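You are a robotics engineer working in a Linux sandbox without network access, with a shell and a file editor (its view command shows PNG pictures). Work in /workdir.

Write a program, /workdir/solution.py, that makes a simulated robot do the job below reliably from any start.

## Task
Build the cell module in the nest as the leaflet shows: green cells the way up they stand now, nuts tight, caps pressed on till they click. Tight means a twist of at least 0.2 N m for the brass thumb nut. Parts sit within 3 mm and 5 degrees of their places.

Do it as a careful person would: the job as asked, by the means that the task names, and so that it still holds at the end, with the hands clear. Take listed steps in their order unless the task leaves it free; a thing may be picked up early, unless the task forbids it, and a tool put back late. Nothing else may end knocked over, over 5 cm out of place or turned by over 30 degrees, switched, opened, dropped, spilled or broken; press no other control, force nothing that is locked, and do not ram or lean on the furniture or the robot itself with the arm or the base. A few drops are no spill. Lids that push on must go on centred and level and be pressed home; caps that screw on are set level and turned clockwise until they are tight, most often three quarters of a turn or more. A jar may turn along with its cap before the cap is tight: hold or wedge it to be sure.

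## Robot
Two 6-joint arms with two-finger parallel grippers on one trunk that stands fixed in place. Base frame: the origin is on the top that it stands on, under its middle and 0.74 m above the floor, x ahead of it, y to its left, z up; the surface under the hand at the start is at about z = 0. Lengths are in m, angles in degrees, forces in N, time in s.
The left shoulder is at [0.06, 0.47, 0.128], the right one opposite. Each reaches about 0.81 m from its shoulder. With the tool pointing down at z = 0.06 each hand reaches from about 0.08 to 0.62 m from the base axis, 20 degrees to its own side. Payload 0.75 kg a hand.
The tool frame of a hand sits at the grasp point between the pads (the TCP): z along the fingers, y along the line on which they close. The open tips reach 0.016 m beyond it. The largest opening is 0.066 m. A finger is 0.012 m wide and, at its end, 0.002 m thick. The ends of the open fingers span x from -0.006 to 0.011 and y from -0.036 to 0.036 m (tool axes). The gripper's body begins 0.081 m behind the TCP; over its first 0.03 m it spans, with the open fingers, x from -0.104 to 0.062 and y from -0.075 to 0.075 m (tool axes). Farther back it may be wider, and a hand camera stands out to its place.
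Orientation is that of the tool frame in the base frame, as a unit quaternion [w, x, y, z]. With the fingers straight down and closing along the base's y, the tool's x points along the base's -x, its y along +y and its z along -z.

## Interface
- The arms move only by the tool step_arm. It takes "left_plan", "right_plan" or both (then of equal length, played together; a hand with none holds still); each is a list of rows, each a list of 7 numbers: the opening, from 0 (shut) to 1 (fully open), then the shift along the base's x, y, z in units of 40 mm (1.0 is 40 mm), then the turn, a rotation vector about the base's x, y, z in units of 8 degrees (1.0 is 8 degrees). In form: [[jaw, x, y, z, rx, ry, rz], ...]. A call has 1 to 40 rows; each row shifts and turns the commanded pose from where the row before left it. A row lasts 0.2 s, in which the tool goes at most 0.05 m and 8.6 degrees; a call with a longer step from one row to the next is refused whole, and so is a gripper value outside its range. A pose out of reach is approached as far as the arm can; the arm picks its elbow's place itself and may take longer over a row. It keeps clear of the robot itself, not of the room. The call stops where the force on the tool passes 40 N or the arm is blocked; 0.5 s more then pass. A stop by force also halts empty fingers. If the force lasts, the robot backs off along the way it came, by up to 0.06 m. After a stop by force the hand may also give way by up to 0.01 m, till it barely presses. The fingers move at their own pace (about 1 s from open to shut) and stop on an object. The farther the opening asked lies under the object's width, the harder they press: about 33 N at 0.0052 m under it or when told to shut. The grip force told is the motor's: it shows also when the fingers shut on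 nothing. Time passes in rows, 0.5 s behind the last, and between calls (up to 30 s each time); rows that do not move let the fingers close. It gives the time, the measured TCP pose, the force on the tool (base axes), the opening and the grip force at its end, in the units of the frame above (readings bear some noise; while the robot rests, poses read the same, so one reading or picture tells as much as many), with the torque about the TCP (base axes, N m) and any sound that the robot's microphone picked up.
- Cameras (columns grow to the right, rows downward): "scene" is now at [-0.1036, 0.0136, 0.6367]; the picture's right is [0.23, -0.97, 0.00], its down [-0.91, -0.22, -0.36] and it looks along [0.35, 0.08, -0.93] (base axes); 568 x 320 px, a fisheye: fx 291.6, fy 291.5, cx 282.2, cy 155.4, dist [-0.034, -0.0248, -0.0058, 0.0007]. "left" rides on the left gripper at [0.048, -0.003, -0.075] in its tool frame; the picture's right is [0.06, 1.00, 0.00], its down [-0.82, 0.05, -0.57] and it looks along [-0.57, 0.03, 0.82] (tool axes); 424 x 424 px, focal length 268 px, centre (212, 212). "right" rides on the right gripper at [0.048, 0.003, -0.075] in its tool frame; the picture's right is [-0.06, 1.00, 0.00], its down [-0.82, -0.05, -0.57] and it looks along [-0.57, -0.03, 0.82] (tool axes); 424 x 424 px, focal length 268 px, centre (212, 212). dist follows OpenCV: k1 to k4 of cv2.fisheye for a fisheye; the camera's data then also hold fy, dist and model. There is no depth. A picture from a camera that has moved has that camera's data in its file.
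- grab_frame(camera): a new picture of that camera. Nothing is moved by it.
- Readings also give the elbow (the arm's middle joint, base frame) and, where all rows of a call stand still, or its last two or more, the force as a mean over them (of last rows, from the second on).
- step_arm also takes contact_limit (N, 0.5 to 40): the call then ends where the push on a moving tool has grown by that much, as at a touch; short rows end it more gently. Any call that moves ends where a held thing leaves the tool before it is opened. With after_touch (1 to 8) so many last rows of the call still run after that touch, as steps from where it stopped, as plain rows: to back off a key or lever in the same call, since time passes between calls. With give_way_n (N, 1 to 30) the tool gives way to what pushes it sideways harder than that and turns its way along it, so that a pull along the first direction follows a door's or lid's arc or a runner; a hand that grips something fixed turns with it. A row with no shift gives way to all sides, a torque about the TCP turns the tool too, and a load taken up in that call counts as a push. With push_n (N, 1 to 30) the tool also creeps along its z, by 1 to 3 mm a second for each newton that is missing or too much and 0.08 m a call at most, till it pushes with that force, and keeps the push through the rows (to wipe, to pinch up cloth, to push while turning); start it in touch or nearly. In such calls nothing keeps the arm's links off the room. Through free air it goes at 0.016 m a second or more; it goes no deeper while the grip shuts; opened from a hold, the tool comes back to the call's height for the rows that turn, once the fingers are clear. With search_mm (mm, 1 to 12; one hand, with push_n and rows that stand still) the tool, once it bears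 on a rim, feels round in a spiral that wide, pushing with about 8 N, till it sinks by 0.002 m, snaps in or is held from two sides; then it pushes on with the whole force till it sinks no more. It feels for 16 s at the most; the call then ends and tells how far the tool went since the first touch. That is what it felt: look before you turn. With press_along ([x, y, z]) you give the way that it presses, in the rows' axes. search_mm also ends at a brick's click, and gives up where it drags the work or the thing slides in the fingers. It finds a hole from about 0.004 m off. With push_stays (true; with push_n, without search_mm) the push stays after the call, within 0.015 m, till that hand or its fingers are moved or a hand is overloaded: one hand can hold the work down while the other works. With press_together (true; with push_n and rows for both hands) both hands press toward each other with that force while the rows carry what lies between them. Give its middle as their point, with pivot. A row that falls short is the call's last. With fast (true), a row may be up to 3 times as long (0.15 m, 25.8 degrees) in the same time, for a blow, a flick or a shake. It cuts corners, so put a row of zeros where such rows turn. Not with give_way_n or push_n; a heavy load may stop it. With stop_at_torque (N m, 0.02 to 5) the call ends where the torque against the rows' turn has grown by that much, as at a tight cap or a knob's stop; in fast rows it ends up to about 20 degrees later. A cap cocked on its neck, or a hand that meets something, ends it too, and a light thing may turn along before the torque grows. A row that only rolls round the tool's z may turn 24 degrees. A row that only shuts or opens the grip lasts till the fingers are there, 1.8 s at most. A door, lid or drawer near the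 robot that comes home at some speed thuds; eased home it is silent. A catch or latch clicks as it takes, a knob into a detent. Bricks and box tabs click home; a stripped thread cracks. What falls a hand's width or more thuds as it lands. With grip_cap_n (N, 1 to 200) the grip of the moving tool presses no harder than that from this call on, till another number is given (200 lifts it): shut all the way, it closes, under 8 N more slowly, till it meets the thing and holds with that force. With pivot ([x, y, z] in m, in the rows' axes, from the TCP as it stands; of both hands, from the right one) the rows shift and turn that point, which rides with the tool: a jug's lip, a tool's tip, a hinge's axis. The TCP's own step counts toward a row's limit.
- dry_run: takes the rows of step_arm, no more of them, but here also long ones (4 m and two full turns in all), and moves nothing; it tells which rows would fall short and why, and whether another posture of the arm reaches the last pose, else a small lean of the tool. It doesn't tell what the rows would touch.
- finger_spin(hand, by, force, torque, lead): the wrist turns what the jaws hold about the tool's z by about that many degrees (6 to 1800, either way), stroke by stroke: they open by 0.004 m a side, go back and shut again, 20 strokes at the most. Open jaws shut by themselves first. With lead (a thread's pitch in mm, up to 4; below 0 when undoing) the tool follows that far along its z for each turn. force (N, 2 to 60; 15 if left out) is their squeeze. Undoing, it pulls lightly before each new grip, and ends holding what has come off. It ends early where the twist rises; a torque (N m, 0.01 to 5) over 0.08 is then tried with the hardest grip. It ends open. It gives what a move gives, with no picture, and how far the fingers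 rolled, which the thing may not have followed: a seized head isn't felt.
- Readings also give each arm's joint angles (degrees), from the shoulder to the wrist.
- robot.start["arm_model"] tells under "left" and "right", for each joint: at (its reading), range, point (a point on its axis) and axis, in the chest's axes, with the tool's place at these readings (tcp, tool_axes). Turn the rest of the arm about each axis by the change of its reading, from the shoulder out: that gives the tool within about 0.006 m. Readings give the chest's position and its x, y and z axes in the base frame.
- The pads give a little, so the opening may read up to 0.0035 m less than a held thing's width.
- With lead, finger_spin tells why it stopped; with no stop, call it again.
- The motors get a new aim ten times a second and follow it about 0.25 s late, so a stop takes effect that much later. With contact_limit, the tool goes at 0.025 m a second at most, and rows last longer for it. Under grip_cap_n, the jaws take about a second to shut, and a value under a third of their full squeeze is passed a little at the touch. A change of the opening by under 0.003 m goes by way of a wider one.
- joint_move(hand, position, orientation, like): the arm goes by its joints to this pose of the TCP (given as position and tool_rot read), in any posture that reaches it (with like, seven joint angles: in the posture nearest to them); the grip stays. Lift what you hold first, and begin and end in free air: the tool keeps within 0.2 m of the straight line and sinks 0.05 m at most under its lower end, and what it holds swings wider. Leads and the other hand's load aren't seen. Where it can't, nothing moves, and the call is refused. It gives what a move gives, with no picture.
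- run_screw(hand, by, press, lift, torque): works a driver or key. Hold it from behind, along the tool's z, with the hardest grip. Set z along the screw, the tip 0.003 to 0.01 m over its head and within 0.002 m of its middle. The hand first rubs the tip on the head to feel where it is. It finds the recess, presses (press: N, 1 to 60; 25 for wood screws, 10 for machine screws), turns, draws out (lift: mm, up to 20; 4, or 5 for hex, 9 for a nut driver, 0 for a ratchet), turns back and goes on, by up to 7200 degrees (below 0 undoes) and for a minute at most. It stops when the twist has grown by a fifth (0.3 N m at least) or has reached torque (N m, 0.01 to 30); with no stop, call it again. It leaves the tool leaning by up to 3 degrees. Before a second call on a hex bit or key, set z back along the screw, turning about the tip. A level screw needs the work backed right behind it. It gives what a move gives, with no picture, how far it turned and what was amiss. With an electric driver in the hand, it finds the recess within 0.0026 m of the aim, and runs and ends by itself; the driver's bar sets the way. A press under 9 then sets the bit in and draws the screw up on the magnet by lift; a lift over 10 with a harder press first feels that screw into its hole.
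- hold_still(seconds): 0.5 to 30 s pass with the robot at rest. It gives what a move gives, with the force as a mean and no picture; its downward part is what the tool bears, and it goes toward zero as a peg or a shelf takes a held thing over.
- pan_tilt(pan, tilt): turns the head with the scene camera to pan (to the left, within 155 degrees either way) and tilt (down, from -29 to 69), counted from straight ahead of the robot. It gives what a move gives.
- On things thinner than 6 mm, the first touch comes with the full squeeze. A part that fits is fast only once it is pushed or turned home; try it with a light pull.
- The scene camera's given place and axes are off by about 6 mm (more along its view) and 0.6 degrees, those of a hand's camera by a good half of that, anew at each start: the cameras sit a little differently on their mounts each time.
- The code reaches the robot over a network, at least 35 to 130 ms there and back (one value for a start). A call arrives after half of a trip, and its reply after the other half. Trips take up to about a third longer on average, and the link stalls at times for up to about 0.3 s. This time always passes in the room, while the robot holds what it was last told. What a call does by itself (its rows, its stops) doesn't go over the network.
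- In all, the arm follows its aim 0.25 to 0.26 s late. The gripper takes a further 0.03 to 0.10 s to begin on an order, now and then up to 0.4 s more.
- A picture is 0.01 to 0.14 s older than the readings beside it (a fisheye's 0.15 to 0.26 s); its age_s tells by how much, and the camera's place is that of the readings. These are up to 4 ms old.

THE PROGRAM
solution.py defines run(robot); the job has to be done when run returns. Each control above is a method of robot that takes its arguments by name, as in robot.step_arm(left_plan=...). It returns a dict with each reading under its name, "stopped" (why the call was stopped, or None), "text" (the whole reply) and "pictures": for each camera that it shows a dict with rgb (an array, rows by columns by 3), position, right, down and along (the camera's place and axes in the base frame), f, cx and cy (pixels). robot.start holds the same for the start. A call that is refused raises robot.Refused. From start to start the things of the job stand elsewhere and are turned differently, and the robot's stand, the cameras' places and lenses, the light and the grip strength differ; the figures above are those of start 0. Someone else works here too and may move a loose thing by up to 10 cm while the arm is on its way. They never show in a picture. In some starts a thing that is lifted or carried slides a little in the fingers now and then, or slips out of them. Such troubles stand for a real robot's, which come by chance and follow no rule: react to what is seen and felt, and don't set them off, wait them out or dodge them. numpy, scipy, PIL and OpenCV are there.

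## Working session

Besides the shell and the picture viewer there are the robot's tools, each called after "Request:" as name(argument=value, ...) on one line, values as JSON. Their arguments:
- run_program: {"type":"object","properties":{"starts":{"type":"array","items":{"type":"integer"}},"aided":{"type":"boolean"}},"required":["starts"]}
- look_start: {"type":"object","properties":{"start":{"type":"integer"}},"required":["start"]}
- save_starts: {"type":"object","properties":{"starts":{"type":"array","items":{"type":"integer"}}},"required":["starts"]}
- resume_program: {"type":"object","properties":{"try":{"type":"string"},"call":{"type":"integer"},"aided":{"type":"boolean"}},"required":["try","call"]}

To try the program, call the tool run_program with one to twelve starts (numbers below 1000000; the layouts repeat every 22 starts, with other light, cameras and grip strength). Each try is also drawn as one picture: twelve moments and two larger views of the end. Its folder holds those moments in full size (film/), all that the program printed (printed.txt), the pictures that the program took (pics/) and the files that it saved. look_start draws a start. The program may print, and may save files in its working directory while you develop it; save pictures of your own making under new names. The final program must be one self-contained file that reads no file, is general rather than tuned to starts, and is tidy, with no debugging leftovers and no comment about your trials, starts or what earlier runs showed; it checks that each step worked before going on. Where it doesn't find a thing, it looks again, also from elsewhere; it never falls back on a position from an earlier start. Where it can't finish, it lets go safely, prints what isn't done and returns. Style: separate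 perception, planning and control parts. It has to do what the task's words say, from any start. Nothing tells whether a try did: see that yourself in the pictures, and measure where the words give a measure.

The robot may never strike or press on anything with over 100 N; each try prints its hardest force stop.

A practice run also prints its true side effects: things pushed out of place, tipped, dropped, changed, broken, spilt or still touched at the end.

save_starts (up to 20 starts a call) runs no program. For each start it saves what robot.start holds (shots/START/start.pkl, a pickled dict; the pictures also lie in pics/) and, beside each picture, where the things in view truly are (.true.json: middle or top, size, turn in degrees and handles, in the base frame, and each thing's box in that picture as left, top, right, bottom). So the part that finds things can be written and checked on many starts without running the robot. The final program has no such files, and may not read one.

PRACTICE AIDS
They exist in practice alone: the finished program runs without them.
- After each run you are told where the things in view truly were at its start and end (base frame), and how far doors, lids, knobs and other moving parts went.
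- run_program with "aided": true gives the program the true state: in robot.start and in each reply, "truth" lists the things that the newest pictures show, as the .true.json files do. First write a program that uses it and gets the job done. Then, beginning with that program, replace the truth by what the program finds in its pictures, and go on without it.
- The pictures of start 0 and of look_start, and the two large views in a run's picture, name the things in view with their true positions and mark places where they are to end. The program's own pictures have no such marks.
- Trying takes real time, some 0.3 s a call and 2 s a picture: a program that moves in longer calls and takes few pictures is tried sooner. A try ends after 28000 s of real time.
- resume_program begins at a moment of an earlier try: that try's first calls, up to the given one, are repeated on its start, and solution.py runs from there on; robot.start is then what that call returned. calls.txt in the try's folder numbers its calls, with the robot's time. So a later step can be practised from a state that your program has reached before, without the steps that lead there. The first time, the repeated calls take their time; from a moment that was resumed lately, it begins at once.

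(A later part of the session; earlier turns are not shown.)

```bash
cd /workdir && ls && ls runs | tail -20 && wc -l src/*.py && cat build.py
```

```text
bak
build.py
dev
pics
runs
shots
solution.py
src
start0
tmp
012_start12
012_start6
013_start6
014_start6
015_start0
015_start6
016_start1
016_start6
017_start1
017_start3
017_start8
017_start9
018_start8
019_start8
020_start8
021_start8
022_start26
022_start35
022_start36
022_start44
   172 src/10_geometry.py
   246 src/20_shapes.py
   133 src/25_robot.py
   308 src/30_views.py
   243 src/35_finding.py
   163 src/40_bench.py
   344 src/45_planning.py
    94 src/48_seats.py
   186 src/50_control.py
   241 src/60_handling.py
   189 src/70_job.py
  2319 total
import sys,glob,base64,zlib,pickle
parts=[open(f).read() for f in sorted(glob.glob('/workdir/src/[0-9]*.py'))]
src=''.join(parts).rstrip()+'\n'
open('/workdir/dev/sol.py','w').write(src)
extra=''.join('\n\n'+open('/workdir/dev/'+f).read() for f in sys.argv[1:] if f.endswith('.py'))
cp=[open(f,'rb').read() for f in sys.argv[1:] if f.endswith('.pkl')]
if extra: extra+='\nSTATES=[pickle.loads(s) for s in pickle.loads(zlib.decompress(base64.b64decode(%r)))]\n'%base64.b64encode(zlib.compress(pickle.dumps(cp)))
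extra+=''.join(a+'\n' for a in sys.argv[1:] if '=' in a)
if 'lib' not in sys.argv: open('/workdir/solution.py','w').write(src+extra)
```

```bash
cd /workdir && cat src/10_geometry.py src/20_shapes.py src/25_robot.py
```

```text
"""Builds the cell module in its nest with two arms.

The file has five parts: geometry, the shapes of the things, perception, planning, and control
with the job itself. Lengths are in millimetres and angles in degrees; only the calls to the
robot use metres. A pose is a 4 x 4 matrix.
"""
import copy
import functools
import itertools
import math

import cv2
import numpy as np
from scipy.linalg import block_diag
from scipy.spatial import ConvexHull
from scipy.spatial.transform import Rotation

# ======================================================================================
# Geometry
# ======================================================================================

X, Y, Z = np.eye(3)


def length(v):
    return np.sqrt(np.sum(np.square(v), axis=-1))


def unit(v):
    return v / np.maximum(length(v), 1e-9)[..., None]


def dot(a, b):
    return np.sum(a * b, axis=-1)


def ramp(value, low, high):
    """0 at low, 1 at high, and linear between."""
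    return np.clip((value - low) / (high - low), 0, 1)


def angle_between(a, b):
    return np.degrees(np.arccos(np.clip(dot(unit(a), unit(b)), -1, 1)))


def turn(vector):
    """The rotation matrix of a rotation vector."""
    return cv2.Rodrigues(np.radians(np.asarray(vector, float)))[0]


def turn_vector(matrix):
    sine = (matrix - matrix.T)[[2, 0, 1], [1, 2, 0]] / 2
    angle = math.degrees(math.atan2(length(sine), (np.trace(matrix) - 1) / 2))
    return unit(sine) * angle if angle < 170 else Rotation.from_matrix(matrix).as_rotvec(degrees=True)


def turn_onto(a, b):
    """The smallest rotation that takes direction a to direction b."""
    axis = np.cross(a, b)
    if length(axis) < 1e-6:
        axis = np.cross(a, X if abs(a[0]) < 0.7 else Y)
    return turn(unit(axis) * angle_between(a, b))


def frame(place=(0, 0, 0), axes=None):
    pose = np.eye(4)
    pose[:3, 3] = place
    if axes is not None:
        pose[:3, :3] = axes
    return pose


def level(x, y, z=0.0, yaw=0.0):
    return frame((x, y, z), turn(Z * yaw))


def yaw_of(direction):
    return math.degrees(math.atan2(direction[1], direction[0]))


def inverse(pose):
    return frame(-pose[:3, 3] @ pose[:3, :3], pose[:3, :3].T)


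def carry(pose, points):
    return np.asarray(points) @ pose[:3, :3].T + pose[:3, 3]


def shifted(pose, shift):
    return frame(pose[:3, 3] + shift, pose[:3, :3])


def nudged(pose, step):
    """The pose shifted by step[:3] and turned about its own origin by step[3:]."""
    return frame(pose[:3, 3] + step[:3], turn(step[3:]) @ pose[:3, :3])


def step_between(start, end):
    """The step that nudges start onto end."""
    return np.concatenate([end[:3, 3] - start[:3, 3], turn_vector(end[:3, :3] @ start[:3, :3].T)])


class Solid:
    """A convex piece of a thing."""

    FACES = 14

    def __init__(self, corners):
        self.corners = np.array(corners, float)
        planes = np.unique(ConvexHull(self.corners).equations.round(4) + 0.0, axis=0)
        self.planes = planes[np.arange(self.FACES) % len(planes)]
        self.centre = self.corners.mean(0)
        self.radius = length(self.corners - self.centre).max()


def block(xs, ys, zs):
    return Solid(list(itertools.product(xs, ys, zs)))


def slab(long, wide, zs):
    return block((-long / 2, long / 2), (-wide / 2, wide / 2), zs)


def spokes(count):
    angles = (np.arange(count) + 0.5) * 2 * np.pi / count
    return np.stack([np.cos(angles), np.sin(angles), np.zeros(count)], axis=1)


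def drum(radius, zs, x=0.0):
    return Solid(np.vstack([radius * spokes(12) + (x, 0, z) for z in zs]))


class Obstacles:
    """The solids of several things in the base frame, for sight lines and clearances."""

    def __init__(self, things):
        planes, centres, radii = [np.zeros((0, Solid.FACES, 4))], [np.zeros((0, 3))], [[]]
        for thing in things:
            planes.append(thing.shape.planes @ inverse(thing.pose))
            centres.append(carry(thing.pose, thing.shape.centres))
            radii.append(thing.shape.radii)
        self.planes, self.centres, self.radii = map(np.concatenate, (planes, centres, radii))

    def hide(self, eye, points):
        """Tells for each point whether a solid lies between it and the eye."""
        rays = unit(points - eye)
        towards = self.centres - eye
        along = rays @ towards.T
        near = dot(towards, towards) - along ** 2 < self.radii ** 2
        ray, solid = np.nonzero(near & (along - self.radii < length(points - eye)[:, None]))
        planes = self.planes[solid]
        start = planes[..., :3] @ eye + planes[..., 3] + 0.5
        end = np.einsum("nkj,nj->nk", planes[..., :3], (points - rays)[ray]) + planes[..., 3] + 0.5
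        crossing = start / np.where(start == end, 1e-9, start - end)
        enter = np.where(start > 0, np.where(end > 0, 2, crossing), 0).max(1, initial=0)
        leave = np.where(end > 0, np.where(start > 0, -1, crossing), 1).min(1, initial=1)
        hidden = np.zeros(len(points), bool)
        hidden[ray[enter < leave]] = True
        return hidden

    def gaps(self, points, limit=25.0):
        """The distance of each point from the nearest solid, up to the limit."""
        squares = (dot(points, points)[:, None] - 2 * points @ self.centres.T
                   + dot(self.centres, self.centres))
        point, solid = np.nonzero(squares < (self.radii + limit) ** 2)
        planes = self.planes[solid]
        outside = np.einsum("nkj,nj->nk", planes[..., :3], points[point]) + planes[..., 3]
        gaps = np.full(len(points), limit)
        np.minimum.at(gaps, point, outside.max(1, initial=-np.inf))
        return gaps


# ======================================================================================
# The shapes of the things
# ======================================================================================

# An edge is sought where a mix of red, green and blue falls; "either" takes a rise as well.
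HUES = {"light": (1 / 3, 1 / 3, 1 / 3), "dark": (-1 / 3, -1 / 3, -1 / 3),
        "either": (1 / 3, 1 / 3, 1 / 3), "green": (-0.5, 1, -0.5), "blue": (-1, 0, 1),
        "brass": (0.5, 0.5, -1), "copper": (1, 0, -1), "red": (1, -0.5, -0.5)}
HUE_NAMES = list(HUES)
HUE_MIXES = np.array(list(HUES.values()), np.float32)

# The columns of a table of edge samples. A sample is seen while its front face is turned
# towards the camera and its back face away; OUT points to the side where its hue falls.
# A sample with a RADIUS lies on a rod's axis and stands for the rod's left or right side.
POINT, ALONG, OUT, FRONT, BACK = (slice(3 * k, 3 * k + 3) for k in range(5))
HUE, RADIUS, OWNER = 15, 16, 17


def samples(points, along, out, front, back, hue, radius=0.0):
    columns = np.broadcast_arrays(points, along, out, front, back)
    return np.column_stack([*columns, np.tile((HUE_NAMES.index(hue), radius, 0), (len(points), 1))])


def points_along(a, b, spacing):
    count = max(2, round(length(b - a) / spacing))
    return a + (np.arange(count)[:, None] + 0.5) / count * (b - a)


def outline(points, along, one, other, hue):
    """The edge between two faces, seen while it is on the thing's outline."""
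    return np.vstack([samples(points, along, one + other, one, other, hue),
                      samples(points, along, one + other, other, one, hue)])


def slab_outline(long, wide, zs, hue, spacing=6.0):
    half = np.array([long, wide, zs[1] - zs[0]]) / 2
    tables = []
    for along, one, other in ((X, Y, Z), (Y, Z, X), (Z, X, Y)):
        if along @ half > spacing:
            for a, b in itertools.product((-1, 1), repeat=2):
                middle = (a * one + b * other) * half + Z * np.mean(zs)
                points = points_along(middle - along * half, middle + along * half, spacing)
                tables.append(outline(points, along, a * one, b * other, hue))
    return np.vstack(tables)


def top_border(long, wide, z, hue, out=1, wall=0, spacing=6.0):
    """A rectangle on a top face. With a wall that faces outwards (1) or inwards (-1) below
    it, only the sides whose wall is turned away are used."""
    half = np.array([long, wide, 0]) / 2
    tables = []
    for along, side in ((X, Y), (X, -Y), (Y, X), (Y, -X)):
        middle = side * half + Z * z
        points = points_along(middle - along * half, middle + along * half, spacing)
        tables.append(samples(points, along, out * side, Z, wall * side if wall else -Z, hue))
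    return np.vstack(tables)


def ring(centre, radius, hue, out=1, wall=0, face=Z, count=16):
    """A circle on a flat face, with the same options as top_border."""
    radial = spokes(count)
    return samples(centre + radius * radial, np.cross(Z, radial), out * radial, face,
                   wall * radial if wall else -face, hue)


def rim(centre, radius, face, hue, count=20):
    """The rim at the end of a cylinder, seen where it is on the outline."""
    radial = spokes(count)
    return outline(centre + radius * radial, np.cross(Z, radial), face, radial, hue)


def rod(x, radius, zs, hue, spacing=3.0):
    """The two sides of an upright cylinder."""
    points = points_along(np.array([x, 0, zs[0]]), np.array([x, 0, zs[1]]), spacing)
    return np.vstack([samples(points, Z, Z, Z, Z, hue, side * radius) for side in (-1, 1)])


class Shape:
    """Convex solids, a table of edge samples, and the tint by which the thing is known.
    Details are further edges that show only from close by."""

    def __init__(self, solids, edges=(), tint=None, details=()):
        self.solids, self.tint = solids, tint
        self.edges = np.vstack([np.zeros((0, OWNER + 1)), *edges])
        self.details = np.vstack([self.edges, *details])
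        self.planes = np.array([solid.planes for solid in solids])
        self.centres = np.array([solid.centre for solid in solids])
        self.radii = np.array([solid.radius for solid in solids])
        self.corners = np.vstack([solid.corners for solid in solids])
        self.centre = self.centres[0]


class Thing:
    """A shape at a pose. Its origin is the middle of its underside."""

    def __init__(self, name, shape, pose):
        self.name, self.shape, self.pose = name, shape, pose

    @property
    def centre(self):
        return carry(self.pose, self.shape.centre)

    @property
    def corners(self):
        return carry(self.pose, self.shape.corners)

    @property
    def tilt(self):
        return angle_between(self.pose[:3, 2], Z)

    def at(self, pose):
        return Thing(self.name, self.shape, pose)


NEST_FLOOR, NEST_TOP = 12.0, 22.0
CARRIER_LONG, CARRIER_WIDE, CARRIER_TOP, POCKET_FLOOR = 190.0, 58.0, 30.0, 4.0
STUD_X, STUD_SHOULDER, STUD_TOP = 84.0, 59.0, 85.0
PLATE_TOP, PIN_X, PIN_TOP = 10.0, 12.0, 17.0
CELL_RADIUS, CELL_TOP = 9.2, 65.0
BAR_LONG, BAR_WIDE, BAR_TOP = 92.0, 22.0, 3.0
BAR_STUD_X, BAR_PIN_X, POST_X, POST_RADIUS, POST_FOOT, POST_TOP = 35.0, -37.0, -13.0, 5.0, 7.0, 21.0
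NUT_RADIUS, NUT_TOP, HUB_RADIUS, HUB_TOP = 13.0, 14.2, 6.0, 4.4
CAP_RADIUS, CAP_TOP = 8.8, 18.5
POCKETS = [((k - 2.5) * 22.0 + row * 5.5, row * 12.5) for row in (1, -1) for k in range(6)]


def nest_shape():
    walls = [block((-106, 106), (side * 30, side * 40), (NEST_FLOOR, NEST_TOP)) for side in (-1, 1)]
    ends = [block((side * 96, side * 106), (-40, 40), (NEST_FLOOR, NEST_TOP)) for side in (-1, 1)]
    return Shape([slab(250, 105, (0, NEST_FLOOR)), *walls, *ends],
                 [top_border(212.4, 80.2, NEST_TOP, "light", wall=1),
                  top_border(192.2, 60.5, NEST_TOP, "light", out=-1, wall=-1),
                  top_border(250.5, 105.1, 11.5, "either", wall=1)], "grey")


def rest_shape():
    ribs = [block((x - 4, x + 4), (-40, 40), (6, 14)) for x in (-73, -1)]
    return Shape([slab(250, 90, (0, 6)), *ribs], [slab_outline(250.9, 90.7, (0, 5.8), "blue")], "blue")


def leaflet_shape():
    """The leaning board with the leaflet. Its origin is the middle of its front foot."""
    slope = np.array([0, 0.51, 0.86])
    foot = samples(points_along(-210 * X, 210 * X, 10.0) + Z, X, -Y, Z, -Z, "light")
    sides = [samples(side * 210 * X + points_along(0 * slope, 60 * slope, 4.0), slope, side * X, Z, -Z, "light")
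             for side in (-1, 1)]
    corners = [side * 212 * X + corner for side in (-1, 1) for corner in (0 * Y, 175 * Y, 340 * slope)]
    return Shape([Solid(corners)], [foot, *sides], "grey")


def carrier_shape():
    posts = [drum(6.4, (CARRIER_TOP, STUD_SHOULDER), x) for x in (-STUD_X, STUD_X)]
    studs = [drum(3.0, (STUD_SHOULDER, STUD_TOP), x) for x in (-STUD_X, STUD_X)]
    mouths = [ring(np.array([x, y, CARRIER_TOP]), 10.9, "light", count=12) for x, y in POCKETS]
    return Shape([slab(CARRIER_LONG, CARRIER_WIDE, (0, CARRIER_TOP)), *posts, *studs],
                 [slab_outline(CARRIER_LONG, CARRIER_WIDE, (0, CARRIER_TOP), "dark")], "dark",
                 [mouth[np.abs(mouth[:, OUT] @ X) < 0.9] for mouth in mouths])


def plate_shape():
    pins = [drum(2.0, (PLATE_TOP, PIN_TOP), x) for x in (-PIN_X, PIN_X)]
    return Shape([slab(CARRIER_LONG, CARRIER_WIDE, (0, PLATE_TOP)), *pins],
                 [slab_outline(CARRIER_LONG, CARRIER_WIDE, (0, PLATE_TOP), "dark", 4.0)], "dark")


def cell_shape():
    return Shape([drum(CELL_RADIUS, (0, CELL_TOP))],
                 [rim(0 * Z, CELL_RADIUS, -Z, "green"), rim(CELL_TOP * Z, CELL_RADIUS, Z, "green"),
                  ring(CELL_TOP * Z, 6.7, "green", out=-1), rod(0, CELL_RADIUS, (3, CELL_TOP - 3), "green")], "green",
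                 [rim(0 * Z, CELL_RADIUS, -Z, "green", 32), rim(CELL_TOP * Z, CELL_RADIUS, Z, "either", 24)])


def bar_flanks():
    """The long borders of a bar's two narrow sides, seen from nearly straight before them."""
    tables = []
    for side, (z, out) in itertools.product((-Y, Y), ((0, -Z), (BAR_TOP, Z))):
        points = points_along(-BAR_LONG / 2 * X, BAR_LONG / 2 * X, 3.0) + side * BAR_WIDE / 2 + Z * z
        tables.append(samples(points, X, out, 0.2 * side - out, -0.8 * side - out, "light"))
    return np.vstack(tables)


def bar_shape(hue):
    solids = [slab(BAR_LONG, BAR_WIDE, (0, BAR_TOP)), drum(8.0, (BAR_TOP, POST_FOOT), POST_X),
              drum(POST_RADIUS, (POST_FOOT, POST_TOP), POST_X)]
    edges = [ring(np.array([x, 0, BAR_TOP]), radius, "light" if hue == "either" else hue, out=-1, count=12)
             for x, radius in ((BAR_STUD_X, 3.3), (BAR_PIN_X, 2.4))]
    edges += [rim(np.array([POST_X, 0, POST_TOP - 0.7]), POST_RADIUS, Z, "either", 12),
              rod(POST_X, POST_RADIUS, (POST_FOOT + 1, POST_TOP - 2), "either", 1.5)]
    if hue == "copper":
        return Shape(solids, [slab_outline(BAR_LONG, BAR_WIDE, (0, BAR_TOP), hue, 3.0), *edges], hue)
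    top, underside = (top_border(BAR_LONG, BAR_WIDE, z, hue, spacing=3.0) for z in (BAR_TOP, 0))
    underside[:, FRONT.start:BACK.stop] *= -1
    return Shape(solids, [top, underside, bar_flanks(), *edges], "grey")


def nut_shape():
    return Shape([drum(NUT_RADIUS, (HUB_TOP, NUT_TOP)), drum(HUB_RADIUS, (0, HUB_TOP))],
                 [rim(HUB_TOP * Z, NUT_RADIUS, -Z, "brass", 28), rim(NUT_TOP * Z, NUT_RADIUS, Z, "brass", 28),
                  ring(NUT_TOP * Z, 3.2, "dark", count=12), ring(0 * Z, 3.2, "dark", face=-Z, count=12),
                  rod(0, NUT_RADIUS, (HUB_TOP + 1, NUT_TOP - 1), "brass"), rim(0 * Z, HUB_RADIUS, -Z, "either", 12)], "brass")


def cap_shape(hue):
    return Shape([drum(CAP_RADIUS, (0, CAP_TOP))],
                 [rim(0 * Z, CAP_RADIUS, -Z, hue), rim((CAP_TOP - 1.2) * Z, CAP_RADIUS, Z, hue),
                  rod(0, CAP_RADIUS, (1, CAP_TOP - 3), hue, 2.0)], hue)


SHAPES = {"nest": nest_shape(), "rest": rest_shape(), "leaflet": leaflet_shape(), "carrier": carrier_shape(),
          "rack": Shape([slab(180, 137, (0, 21))], [slab_outline(178, 135, (0, 20.5), "dark")], "dark"),
          "plate": plate_shape(), "cell": cell_shape(), "nut": nut_shape(),
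          "copper bar": bar_shape("copper"), "aluminium bar": bar_shape("either"),
          "red cap": cap_shape("red"), "black cap": cap_shape("dark")}
FIXTURES = ("nest", "rest", "rack", "leaflet")


def make(name, pose):
    return Thing(name, SHAPES[name], pose)


def edge_table(things, close=False):
    """The edge samples of several things in the base frame."""
    tables = []
    for number, thing in enumerate(things):
        table = (thing.shape.details if close else thing.shape.edges).copy()
        table[:, :HUE] = (table[:, :HUE].reshape(-1, 3) @ thing.pose[:3, :3].T).reshape(-1, HUE)
        table[:, POINT] += thing.pose[:3, 3]
        table[:, OWNER] = number
        tables.append(table)
    return np.vstack(tables)


def facing_edges(table, eye):
    """The samples of a table that are turned towards an eye."""
    sight = eye - table[:, POINT]
    facing = (dot(sight, table[:, FRONT]) > 0.08 * length(sight)) & (dot(sight, table[:, BACK]) < 0)
    towards = sight - dot(sight, table[:, ALONG])[:, None] * table[:, ALONG]
    rods = (table[:, RADIUS] != 0) & (length(towards) > np.maximum(0.12 * length(sight), 1.3 * np.abs(table[:, RADIUS])))
    sides, towards = table[rods], towards[rods]
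    share = sides[:, RADIUS, None] / length(towards)[:, None]
    sideways = np.sign(share) * np.cross(sides[:, ALONG], unit(towards))
    sides[:, OUT] = np.abs(share) * unit(towards) + np.sqrt(1 - share ** 2) * sideways
    sides[:, POINT] += np.abs(sides[:, RADIUS, None]) * sides[:, OUT]
    return np.vstack([table[facing], sides])


# ======================================================================================
# The robot's geometry
# ======================================================================================

HANDS = ("left", "right")
FULL_OPENING = 66.0
UPPER_ARM, FOREARM, WRIST_TO_TOOL = np.array([59.5, 0, 300.0]), 300.0, 200.0
JOINT_LOW = np.array([-175, -104, 2, -175, -105, -175.0])
JOINT_HIGH = np.array([175, 70, 178, 175, 126, 175.0])


def tool_axes(heading, pitch=0.0, roll=0.0):
    """Fingers down, leaning by pitch towards the heading; the camera is on the rear side."""
    return turn(Z * heading) @ turn(-Y * pitch) @ turn(X * roll) @ np.diag([-1.0, 1, -1])


class ArmModel:
    """An arm's kinematics, with the errors that the calibration finds."""

    # Joint offsets (6), the camera's shift and turn on its mount (6), the shoulder's (5).
    ERROR_SPREAD = np.array([1.5, 1, 1, 3, 3, 3, 3, 3, 3, 0.35, 0.35, 0.35, 3, 3, 2, 0.4, 0.4])

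    def __init__(self, hand):
        self.hand = hand
        self.side = 1 if hand == "left" else -1
        self.shoulder = np.array([60.0, 470.0 * self.side, 128.0])
        self.mount = np.eye(4)
        self.errors = np.zeros(len(self.ERROR_SPREAD))

    def links(self, joints):
        """The nominal poses of upper arm, forearm and tool."""
        upper = frame(self.shoulder, turn(-self.side * Z * joints[0]) @ turn(Y * joints[1]))
        fore = upper @ frame(UPPER_ARM, turn(Y * joints[2]))
        wrist = (turn(-self.side * Z * joints[3]) @ turn(Y * joints[4])
                 @ turn(-self.side * Z * joints[5]))
        return upper, fore, fore @ frame(FOREARM * Z + WRIST_TO_TOOL * wrist[:, 2], wrist)

    def nominal(self, joints):
        return self.links(joints)[2]

    def body(self, joints, opening):
        """The arm's moving parts as things."""
        shapes = (UPPER_ARM_SHAPE, FOREARM_SHAPE, hand_shape(round(opening)))
        return [Thing("arm", shape, self.stand(self.errors) @ pose)
                for shape, pose in zip(shapes, self.links(joints + self.errors[:6]))]

    def jacobian(self, joints):
        """The tool's shift and turn for one degree of each joint."""
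        pose = self.nominal(joints)
        changes = np.array([self.nominal(joints + change) - pose for change in 1e-4 * np.eye(6)]) / 1e-4
        spins = changes[:, :3, :3] @ pose[:3, :3].T
        return np.vstack([changes[:, :3, 3].T, np.degrees(spins[:, [2, 0, 1], [1, 2, 0]]).T])

    def stand(self, errors):
        return nudged(frame(self.shoulder), np.append(errors[12:], 0)) @ frame(-self.shoulder)

    def tool(self, joints, errors=None):
        """Where the tool truly is at these joint readings."""
        errors = self.errors if errors is None else errors
        return self.stand(errors) @ self.nominal(joints + errors[:6])

    def camera_in_tool(self, errors=None):
        return nudged(self.mount, (self.errors if errors is None else errors)[6:12])

    def camera(self, joints, errors=None):
        return self.tool(joints, errors) @ self.camera_in_tool(errors)

    def effects(self, joints):
        """How the camera is nudged by one unit of each error."""
        camera = self.camera(joints)
        return np.transpose([step_between(camera, self.camera(joints, self.errors + change))
                             for change in 0.01 * np.eye(len(self.errors))]) / 0.01

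    def nominal_joints(self, poses):
        """Joint angles for a stack of nominal tool poses; NaN where they are out of reach."""
        axes = poses[..., :3, :3]
        wrist = poses[..., :3, 3] - WRIST_TO_TOOL * axes[..., 2] - self.shoulder
        upper, crook = length(UPPER_ARM), math.atan2(UPPER_ARM[0], UPPER_ARM[2])
        cosine = (dot(wrist, wrist) - upper ** 2 - FOREARM ** 2) / (2 * upper * FOREARM)
        bend = np.arccos(np.where(np.abs(cosine) < 1, cosine, np.nan))
        swing = np.arctan2(wrist[..., 1], wrist[..., 0])
        lean = (np.arctan2(length(wrist[..., :2]), wrist[..., 2])
                - np.arctan2(FOREARM * np.sin(bend), upper + FOREARM * np.cos(bend)))
        outward = np.stack([np.cos(swing), np.sin(swing), 0 * swing], axis=-1)
        sine, cosine = np.sin(lean + bend)[..., None], np.cos(lean + bend)[..., None]
        fore = np.stack([cosine * outward - sine * Z, np.cross(Z, outward),
                         sine * outward + cosine * Z], axis=-2)
        rest = fore @ axes
        return np.degrees(np.stack([
            -self.side * swing, lean - crook, bend + crook,
            -self.side * np.arctan2(rest[..., 1, 2], rest[..., 0, 2]),
            np.arccos(np.clip(rest[..., 2, 2], -1, 1)),
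            -self.side * np.arctan2(rest[..., 2, 1], -rest[..., 2, 0])], axis=-1))

    def joints(self, poses):
        """The joint readings at which the tool is truly at these poses."""
        return self.nominal_joints(inverse(self.stand(self.errors)) @ poses) - self.errors[:6]

    def reaches(self, poses):
        """Whether the poses can be held with the arm clearly bent and off its joint limits."""
        joints = self.joints(poses)
        within = (joints > JOINT_LOW + 4) & (joints < JOINT_HIGH - 4)
        return within.all(-1) & (joints[..., 2] > 28) & (joints[..., 4] > 15)


# Sections of a finger: z, its span in x, and its span outwards from the opening.
FINGER = ((16, (-2.5, 7.5), (0, 1.5)), (-30, (-23, 20), (3.2, 24.5)),
          (-50, (-32, 25.4), (4.7, 28)), (-74, (-25, 18), (6.5, 28)))
TIP, PAD_X = FINGER[0][0], 2.5
PALM = [block((-31, 17), (-78, 78), (-97, -73)), block((-43, 20), (-30, 30), (-134, -97)),
        block((-118, -43), (-26, 26), (-138, -97)), block((17, 58), (-12, 12), (-93, -73)),
        block((-45, 45), (-45, 45), (-228, -134))]


@functools.cache
def fingers_shape(opening):
    return Shape([Solid([(x, side * (opening / 2 + y), z) for z, xs, ys in FINGER for x in xs for y in ys])
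                  for side in (-1, 1)])


@functools.cache
def hand_shape(opening):
    return Shape([*PALM, *fingers_shape(opening).solids])


UPPER_ARM_SHAPE = Shape([block((-25, 25), (-55, 55), (-30, 325)), block((0, 90), (-55, 55), (265, 335))])
FOREARM_SHAPE = Shape([block((-30, 30), (-50, 50), (-30, 320))])
ARM_STAND = Shape([drum(110, (0, 16)), drum(68, (16, 150)), block((-200, 0), (-50, 50), (0, 75))])
MAST = Shape([drum(52, (0, 65)), drum(40, (65, 112)),
              Solid(np.vstack([20 * spokes(12) + end for end in ((-5, 0, 100), (-140, 0, 500))]))])
STANDS = [Thing("mast", MAST, np.eye(4)), *(Thing("stand", ARM_STAND, level(60, y)) for y in (-470, 470))]
```

```bash
cd /workdir && cat src/30_views.py
```

```text
# ======================================================================================
# Perception: pictures, and fitting the edges of known shapes to them
# ======================================================================================

# By how many pixels an edge of each hue is seen too far out.
EDGE_BIAS = np.array([{"dark": -0.5, "green": -0.6, "blue": -0.9}.get(name, 0.0) for name in HUE_NAMES])
EDGE_NOISE = 0.35
VIEW_SPREAD = np.array([0.4, 0.4, 0.4, 0.1, 0.1, 0.1])
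CLOSE_BY = 215.0


class Chart:
    """A grid of places on the bench; rows run along x and columns along y."""

    def __init__(self, low, high, step):
        self.low, self.high, self.step = np.array(low, float), np.array(high, float), step
        self.shape = tuple(int(count) + 1 for count in (self.high - self.low) // step)

    def points(self, z):
        places = self.low + self.step * np.moveaxis(np.indices(self.shape), 0, -1)
        return np.dstack([places, np.full(self.shape, z)])


BENCH = Chart((-30, -560), (620, 580), 2.0)


def dark_spots(image):
    """How much darker each pixel is than a small ring all around it."""
    bright = image.max(2) + 0.15
    spots = np.zeros_like(bright)
    for radius in (3, 4.5, 7):
        around = np.zeros((17, 17), np.uint8)
        around[tuple((8 + radius * spokes(12)[:, :2]).round().astype(int).T)] = 1
        darkest, brightest = cv2.erode(bright, around), cv2.dilate(bright, around)
        spots = np.maximum(spots, (1 - bright / darkest) * ramp(darkest, 0.55, 0.7) * ramp(darkest / brightest, 0.6, 0.8))
    return cv2.GaussianBlur(cv2.dilate(ramp(spots, 0.05, 0.25), np.ones((2, 2))), (0, 0), 0.8)


def bright_lines(image):
    """How much each pixel lies on a thin line that is brighter than both its sides."""
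    above = cv2.morphologyEx(image.min(2), cv2.MORPH_TOPHAT, np.ones((6, 6), np.uint8))
    return cv2.GaussianBlur(cv2.dilate(ramp(above, 0.06, 0.22), np.ones((3, 3))), (0, 0), 0.8)


def likeness(image, tint):
    """How much each pixel looks like a tint, from 0 to 1."""
    red, green, blue = np.moveaxis(image, -1, 0) + 0.03
    if tint == "spot":
        return dark_spots(image)
    if tint == "line":
        return bright_lines(image)
    if tint == "dark":
        return ramp(np.maximum(np.maximum(red, green), blue), 0.55, 0.4) * ramp(blue - red, 0.2, 0.12)
    if tint == "grey":
        return ramp(green, 0.45, 0.6) * ramp(np.abs(red - blue) / green, 0.3, 0.2)
    if tint == "paper":
        return ramp(red, 1.1, 1.25)
    if tint == "blue":
        return ramp(blue / red, 1.3, 1.6) * ramp(blue, 0.2, 0.3)
    if tint == "cream":
        return ramp(red / blue, 1.04, 1.12) * ramp(red / blue, 1.5, 1.35) * ramp(green, 0.8, 1.0)
    if tint == "green":
        return ramp(green / blue, 1.25, 1.5) * ramp(green / red, 1.0, 1.1) * ramp(green, 0.2, 0.3)
    warm = ramp(red / blue, 1.35, 1.7) * ramp(red, 0.2, 0.3)
    yellowness = (green - blue) / np.maximum(red - blue, 1e-3)
    if tint == "brass":
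        return warm * ramp(yellowness, 0.5, 0.6) * ramp(yellowness, 1.05, 0.95)
    if tint == "copper":
        return warm * ramp(yellowness, 0.14, 0.22) * ramp(yellowness, 0.6, 0.5)
    return warm * ramp(yellowness, 0.2, 0.12)


def camera_pose(picture):
    axes = Rotation.from_matrix(np.array([picture[k] for k in ("right", "down", "along")]).T)
    return frame(1000 * np.array(picture["position"]), axes.as_matrix())


def straightened(picture):
    """A picture as a pinhole camera would take it: colours, valid pixels, camera matrix."""
    rgb = picture["rgb"].astype(np.float32)
    matrix = np.array([[picture["f"], 0, picture["cx"] - 0.5],
                       [0, picture.get("fy", picture["f"]), picture["cy"] - 0.5], [0, 0, 1]])
    if "dist" not in picture:
        return rgb, np.ones(rgb.shape[:2], bool), matrix
    wide = np.array([[picture["f"], 0, 380], [0, picture["f"], 220], [0, 0, 1]])
    maps = cv2.fisheye.initUndistortRectifyMap(matrix, np.array(picture["dist"], float), np.eye(3),
                                               wide, (760, 440), cv2.CV_32FC1)
    valid = cv2.remap(np.ones(rgb.shape[:2], np.float32), *maps, cv2.INTER_LINEAR) > 0.99
    return cv2.remap(rgb, *maps, cv2.INTER_CUBIC, borderMode=cv2.BORDER_REPLICATE), valid, wide


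class View:
    """A picture, scaled so that the bench is (1, 1, 1), and the pose of its camera."""

    def __init__(self, picture, others, model=None, joints=None, opening=FULL_OPENING):
        rgb, self.valid, self.matrix = straightened(picture)
        self.image = cv2.GaussianBlur(np.maximum(rgb, 0), (0, 0), 0.7)
        self.size = np.array(self.image.shape[1::-1])
        self.model, self.joints, self.opening = model, joints, opening
        self.unsettled = camera_pose(picture)
        self.slack = np.zeros(6)
        self.others, self.tints = others, {}
        self.update()
        self.image /= self.bench_colour()

    def bench_colour(self):
        pixels = self.project(BENCH.points(0)[::3, ::3].reshape(-1, 3))
        columns, rows = pixels[self.shows(pixels)].round().astype(int).T
        colours = self.image[rows, columns]
        grey = (colours.min(1) > 0.65 * colours.max(1)) & (colours.mean(1) > 60)
        return np.median(colours[grey], axis=0) if grey.sum() > 20 else np.float32(140)

    def update(self):
        """Takes over a new calibration or a new slack, the error of this one view."""
        if self.model is not None:
            self.unsettled = self.model.camera(self.joints)
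        self.pose = nudged(self.unsettled, self.slack)
        self.eye = self.pose[:3, 3]
        self.clear = self.valid & ~self.silhouette(self.others, 2)
        if self.model is not None:
            self.tool = self.pose @ inverse(self.model.camera_in_tool())
            self.fingers = Thing("fingers", fingers_shape(round(self.opening)), self.tool)
            self.clear &= ~self.silhouette([self.fingers], 3)

    def between_fingers(self):
        """The same view for things in the hand, which may lie in front of the fingers."""
        view = copy.copy(self)
        view.clear = self.valid
        return view

    def project(self, points):
        """Pixels of points in the base frame; those behind the camera fall far outside."""
        local = (points - self.eye) @ self.pose[:3, :3]
        flat = local[..., :2] / np.maximum(local[..., 2:], 1e-3)
        return np.clip(flat * self.matrix.diagonal()[:2] + self.matrix[:2, 2], -1e4, 1e4)

    def lay(self, layer, chart, z):
        """A layer of this view, laid onto a chart at height z."""
        plane = np.array([[0, chart.step, chart.low[0]], [chart.step, 0, chart.low[1]], [0, 0, z], [0, 0, 1]])
        return cv2.warpPerspective(layer, self.matrix @ inverse(self.pose)[:3] @ plane, chart.shape[::-1],
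                                   flags=cv2.INTER_LINEAR | cv2.WARP_INVERSE_MAP)

    def tinted(self, tint):
        if tint not in self.tints:
            self.tints[tint] = likeness(self.image, tint)
        return self.tints[tint]

    def bench_weight(self):
        """How much each pixel tells about the bench: steep and near sight lines count most."""
        pixels = np.dstack([*np.indices(self.size[::-1], np.float32)[::-1], np.ones(self.size[::-1], np.float32)])
        down = -unit(pixels @ (self.pose[:3, :3] @ np.linalg.inv(self.matrix)).T)[..., 2]
        return (self.clear * ramp(down, 0.3, 0.55) * down * 300 / self.eye[2]).astype(np.float32)

    def shows(self, pixels, border=4):
        """Whether the pixels lie in the picture and beside the hand's own fingers."""
        inside = ((pixels > border) & (pixels < self.size - 1 - border)).all(-1)
        columns, rows = np.moveaxis(np.where(inside[..., None], pixels, 0).round().astype(int), -1, 0)
        return inside & self.clear[rows, columns]

    def silhouette(self, things, grow=0):
        mask = np.zeros(self.image.shape[:2], np.uint8)
        for thing in things:
            for solid in thing.shape.solids:
                corners = carry(thing.pose, solid.corners)
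                depth = (corners - self.eye) @ self.pose[:3, 2]
                ahead, behind = depth > 10, depth <= 10
                share = (depth[ahead, None] - 10) / (depth[ahead, None] - depth[behind])
                cut = corners[ahead, None] + share[..., None] * (corners[behind] - corners[ahead, None])
                if ahead.any():
                    pixels = self.project(np.vstack([corners[ahead], cut.reshape(-1, 3)]))
                    hull = cv2.convexHull(np.round(8 * pixels).astype(np.int32))
                    cv2.fillConvexPoly(mask, hull, 1, shift=3)
        return cv2.dilate(mask, np.ones((2 * grow + 1,) * 2, np.uint8)) > 0

    def edges_in_sight(self, table, obstacles):
        """The edge samples that this view shows, with their pixels and outward normals."""
        table = facing_edges(table, self.eye)
        table = table[self.shows(self.project(table[:, POINT]))]
        table = table[~obstacles.hide(self.eye, table[:, POINT])]
        across = np.cross(table[:, ALONG], table[:, POINT] - self.eye)
        across *= np.where(dot(across, table[:, OUT]) < 0, -1, 1)[:, None]
        return table, self.project(table[:, POINT]), unit((across @ self.pose[:3, :3])[:, :2])

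    def find_edges(self, pixels, normals, hues, reach):
        """How far along its normal each edge truly lies, and how strong it is."""
        if not len(pixels):
            return np.zeros(0), np.zeros(0)
        steps = np.arange(-reach - 1, reach + 1.01, 0.5)
        line = pixels[:, None] + steps[:, None] * normals[:, None]
        sideways = normals[:, None, ::-1] * (-1, 1)
        colours = sum(cv2.remap(self.image, (line + k * sideways).astype(np.float32), None,
                                cv2.INTER_CUBIC, borderMode=cv2.BORDER_REPLICATE) for k in (-1, 0, 1))
        profile = np.einsum("nsc,nc->ns", colours, HUE_MIXES[hues]) / 3
        fall = profile[:, :-2] - profile[:, 2:]
        fall = np.where((hues == HUE_NAMES.index("either"))[:, None], np.abs(fall), fall)
        before, here, after, steps = fall[:, :-2], fall[:, 1:-1], fall[:, 2:], steps[2:-2]
        peaks = np.where((here >= before) & (here > after), np.maximum(here, 0), 0)
        best = np.arange(len(pixels)), (peaks * np.exp(-0.8 * (steps / reach) ** 2)).argmax(1)
        curve = np.minimum(before[best] - 2 * here[best] + after[best], -1e-6)
        fine = np.clip(0.25 * (before[best] - after[best]) / curve, -0.25, 0.25)
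        return steps[best[1]] + fine - EDGE_BIAS[hues], peaks[best]


class Guess:
    """What is known of a thing's pose before a fit: a spread along and about the axes of a pivot."""

    def __init__(self, thing, spread, pivot=None):
        self.thing, self.pose = thing, thing.pose
        pivot = frame(thing.pose[:3, 3]) if pivot is None else pivot
        lever = np.eye(6)
        lever[:3, 3:] = np.radians(np.cross(np.eye(3), pivot[:3, 3] - thing.pose[:3, 3]).T)
        scaled = np.kron(np.eye(2), pivot[:3, :3].T) @ lever / np.asarray(spread, float)[:, None]
        self.weight = scaled.T @ scaled

    def pull(self):
        return self.weight @ step_between(self.thing.pose, self.pose)


def sliding(thing, spread=10.0, yaw=10.0):
    """The thing keeps its height and its tilt."""
    return Guess(thing, (spread, spread, 0.02, 0.01, 0.01, yaw))


def floating(thing, spread=10.0, angle=20.0):
    return Guess(thing, [spread] * 3 + [angle] * 3)


class Matches:
    """The edges of some things in one view: how far off they are, and how that changes
    when a thing or the view is nudged."""

    def __init__(self, view, things, table, obstacles, reach):
        table, pixels, normals = view.edges_in_sight(table, obstacles)
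        self.owners = table[:, OWNER].astype(int)
        self.misses, strengths = view.find_edges(pixels, normals, table[:, HUE].astype(int), reach)
        self.weights = (ramp(strengths, 0.012, 0.07) / (EDGE_NOISE * reach) ** 2
                        / (1 + (self.misses / (0.3 * reach)) ** 2) ** 2)
        self.met = ramp(strengths, 0.012, 0.03) * ramp(np.abs(self.misses), 1.3, 0.5)
        points = table[:, POINT]
        slopes = dot(view.project(points + 0.01 * np.eye(3)[:, None]) - pixels, normals).T / 0.01
        origins = np.array([thing.pose[:3, 3] for thing in things])[self.owners]
        self.of_thing = np.hstack([slopes, np.radians(np.cross(points - origins, slopes))])
        self.of_view = -np.hstack([slopes, np.radians(np.cross(points - view.eye, slopes))])


def all_matches(views, things, scene, reach):
    close = [length(view.eye - things[0].centre) < CLOSE_BY for view in views]
    tables, obstacles = {flag: edge_table(things, flag) for flag in set(close)}, Obstacles(scene)
    return [Matches(view, things, tables[flag], obstacles, reach) for view, flag in zip(views, close)]


def agreement(views, things, scene):
    """For each thing the share of its edges that the views confirm, and how many they show."""
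    met, seen = np.zeros(len(things)), np.zeros(len(things))
    for matches in all_matches(views, things, scene, 2):
        met += np.bincount(matches.owners, matches.met, len(things))
        seen += np.bincount(matches.owners, minlength=len(things))
    return met / np.maximum(seen, 1), seen


def fit(views, guesses, scene, reaches):
    """Moves each guessed thing until its edges meet those in the views. The scene hides what
    lies behind it, and each reach (pixels) is one round."""
    things = [guess.thing for guess in guesses]
    for reach in reaches:
        normal = np.array([guess.weight for guess in guesses])
        gradient = np.array([guess.pull() for guess in guesses])
        for matches in all_matches(views, things, scene, reach):
            weights = (np.arange(len(things))[:, None] == matches.owners) * matches.weights
            weighted = weights[:, None] * matches.of_thing.T
            normal += weighted @ matches.of_thing
            gradient += weighted @ matches.misses
        for thing, step in zip(things, np.linalg.solve(normal, gradient[..., None])[..., 0]):
            thing.pose = nudged(thing.pose, step)


def adjust(views, guesses, scene, reaches, models=(), view_spread=VIEW_SPREAD):
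    """Like fit, but the views and the given arm models move along with the things."""
    things = [guess.thing for guess in guesses]
    count = len(ArmModel.ERROR_SPREAD)
    view_at, model_at = 6 * len(things), 6 * (len(things) + len(views))
    for reach in reaches:
        normal = block_diag(*(guess.weight for guess in guesses), *(np.diag(view_spread ** -2.0) for _ in views),
                            *(np.diag(model.ERROR_SPREAD ** -2) for model in models))
        gradient = np.concatenate([*(guess.pull() for guess in guesses),
                                   *(-view.slack / view_spread ** 2 for view in views),
                                   *(-model.errors / model.ERROR_SPREAD ** 2 for model in models)])
        for number, (view, matches) in enumerate(zip(views, all_matches(views, things, scene, reach))):
            rows = np.zeros((len(matches.owners), len(gradient)))
            np.put_along_axis(rows, 6 * matches.owners[:, None] + np.arange(6), matches.of_thing, 1)
            rows[:, view_at + 6 * number:][:, :6] = matches.of_view
            if view.model in models:
                effects = matches.of_view @ view.model.effects(view.joints)
                rows[:, model_at + count * models.index(view.model):][:, :count] = effects
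            used = np.flatnonzero(rows.any(0))
            weighted = rows[:, used] * matches.weights[:, None]
            normal[np.ix_(used, used)] += weighted.T @ rows[:, used]
            gradient[used] += weighted.T @ matches.misses
        step = np.linalg.solve(normal, gradient)
        for number, thing in enumerate(things):
            thing.pose = nudged(thing.pose, step[6 * number:][:6])
        for number, model in enumerate(models):
            model.errors = model.errors + step[model_at + count * number:][:count]
        for number, view in enumerate(views):
            view.slack = view.slack + step[view_at + 6 * number:][:6]
            view.update()
```

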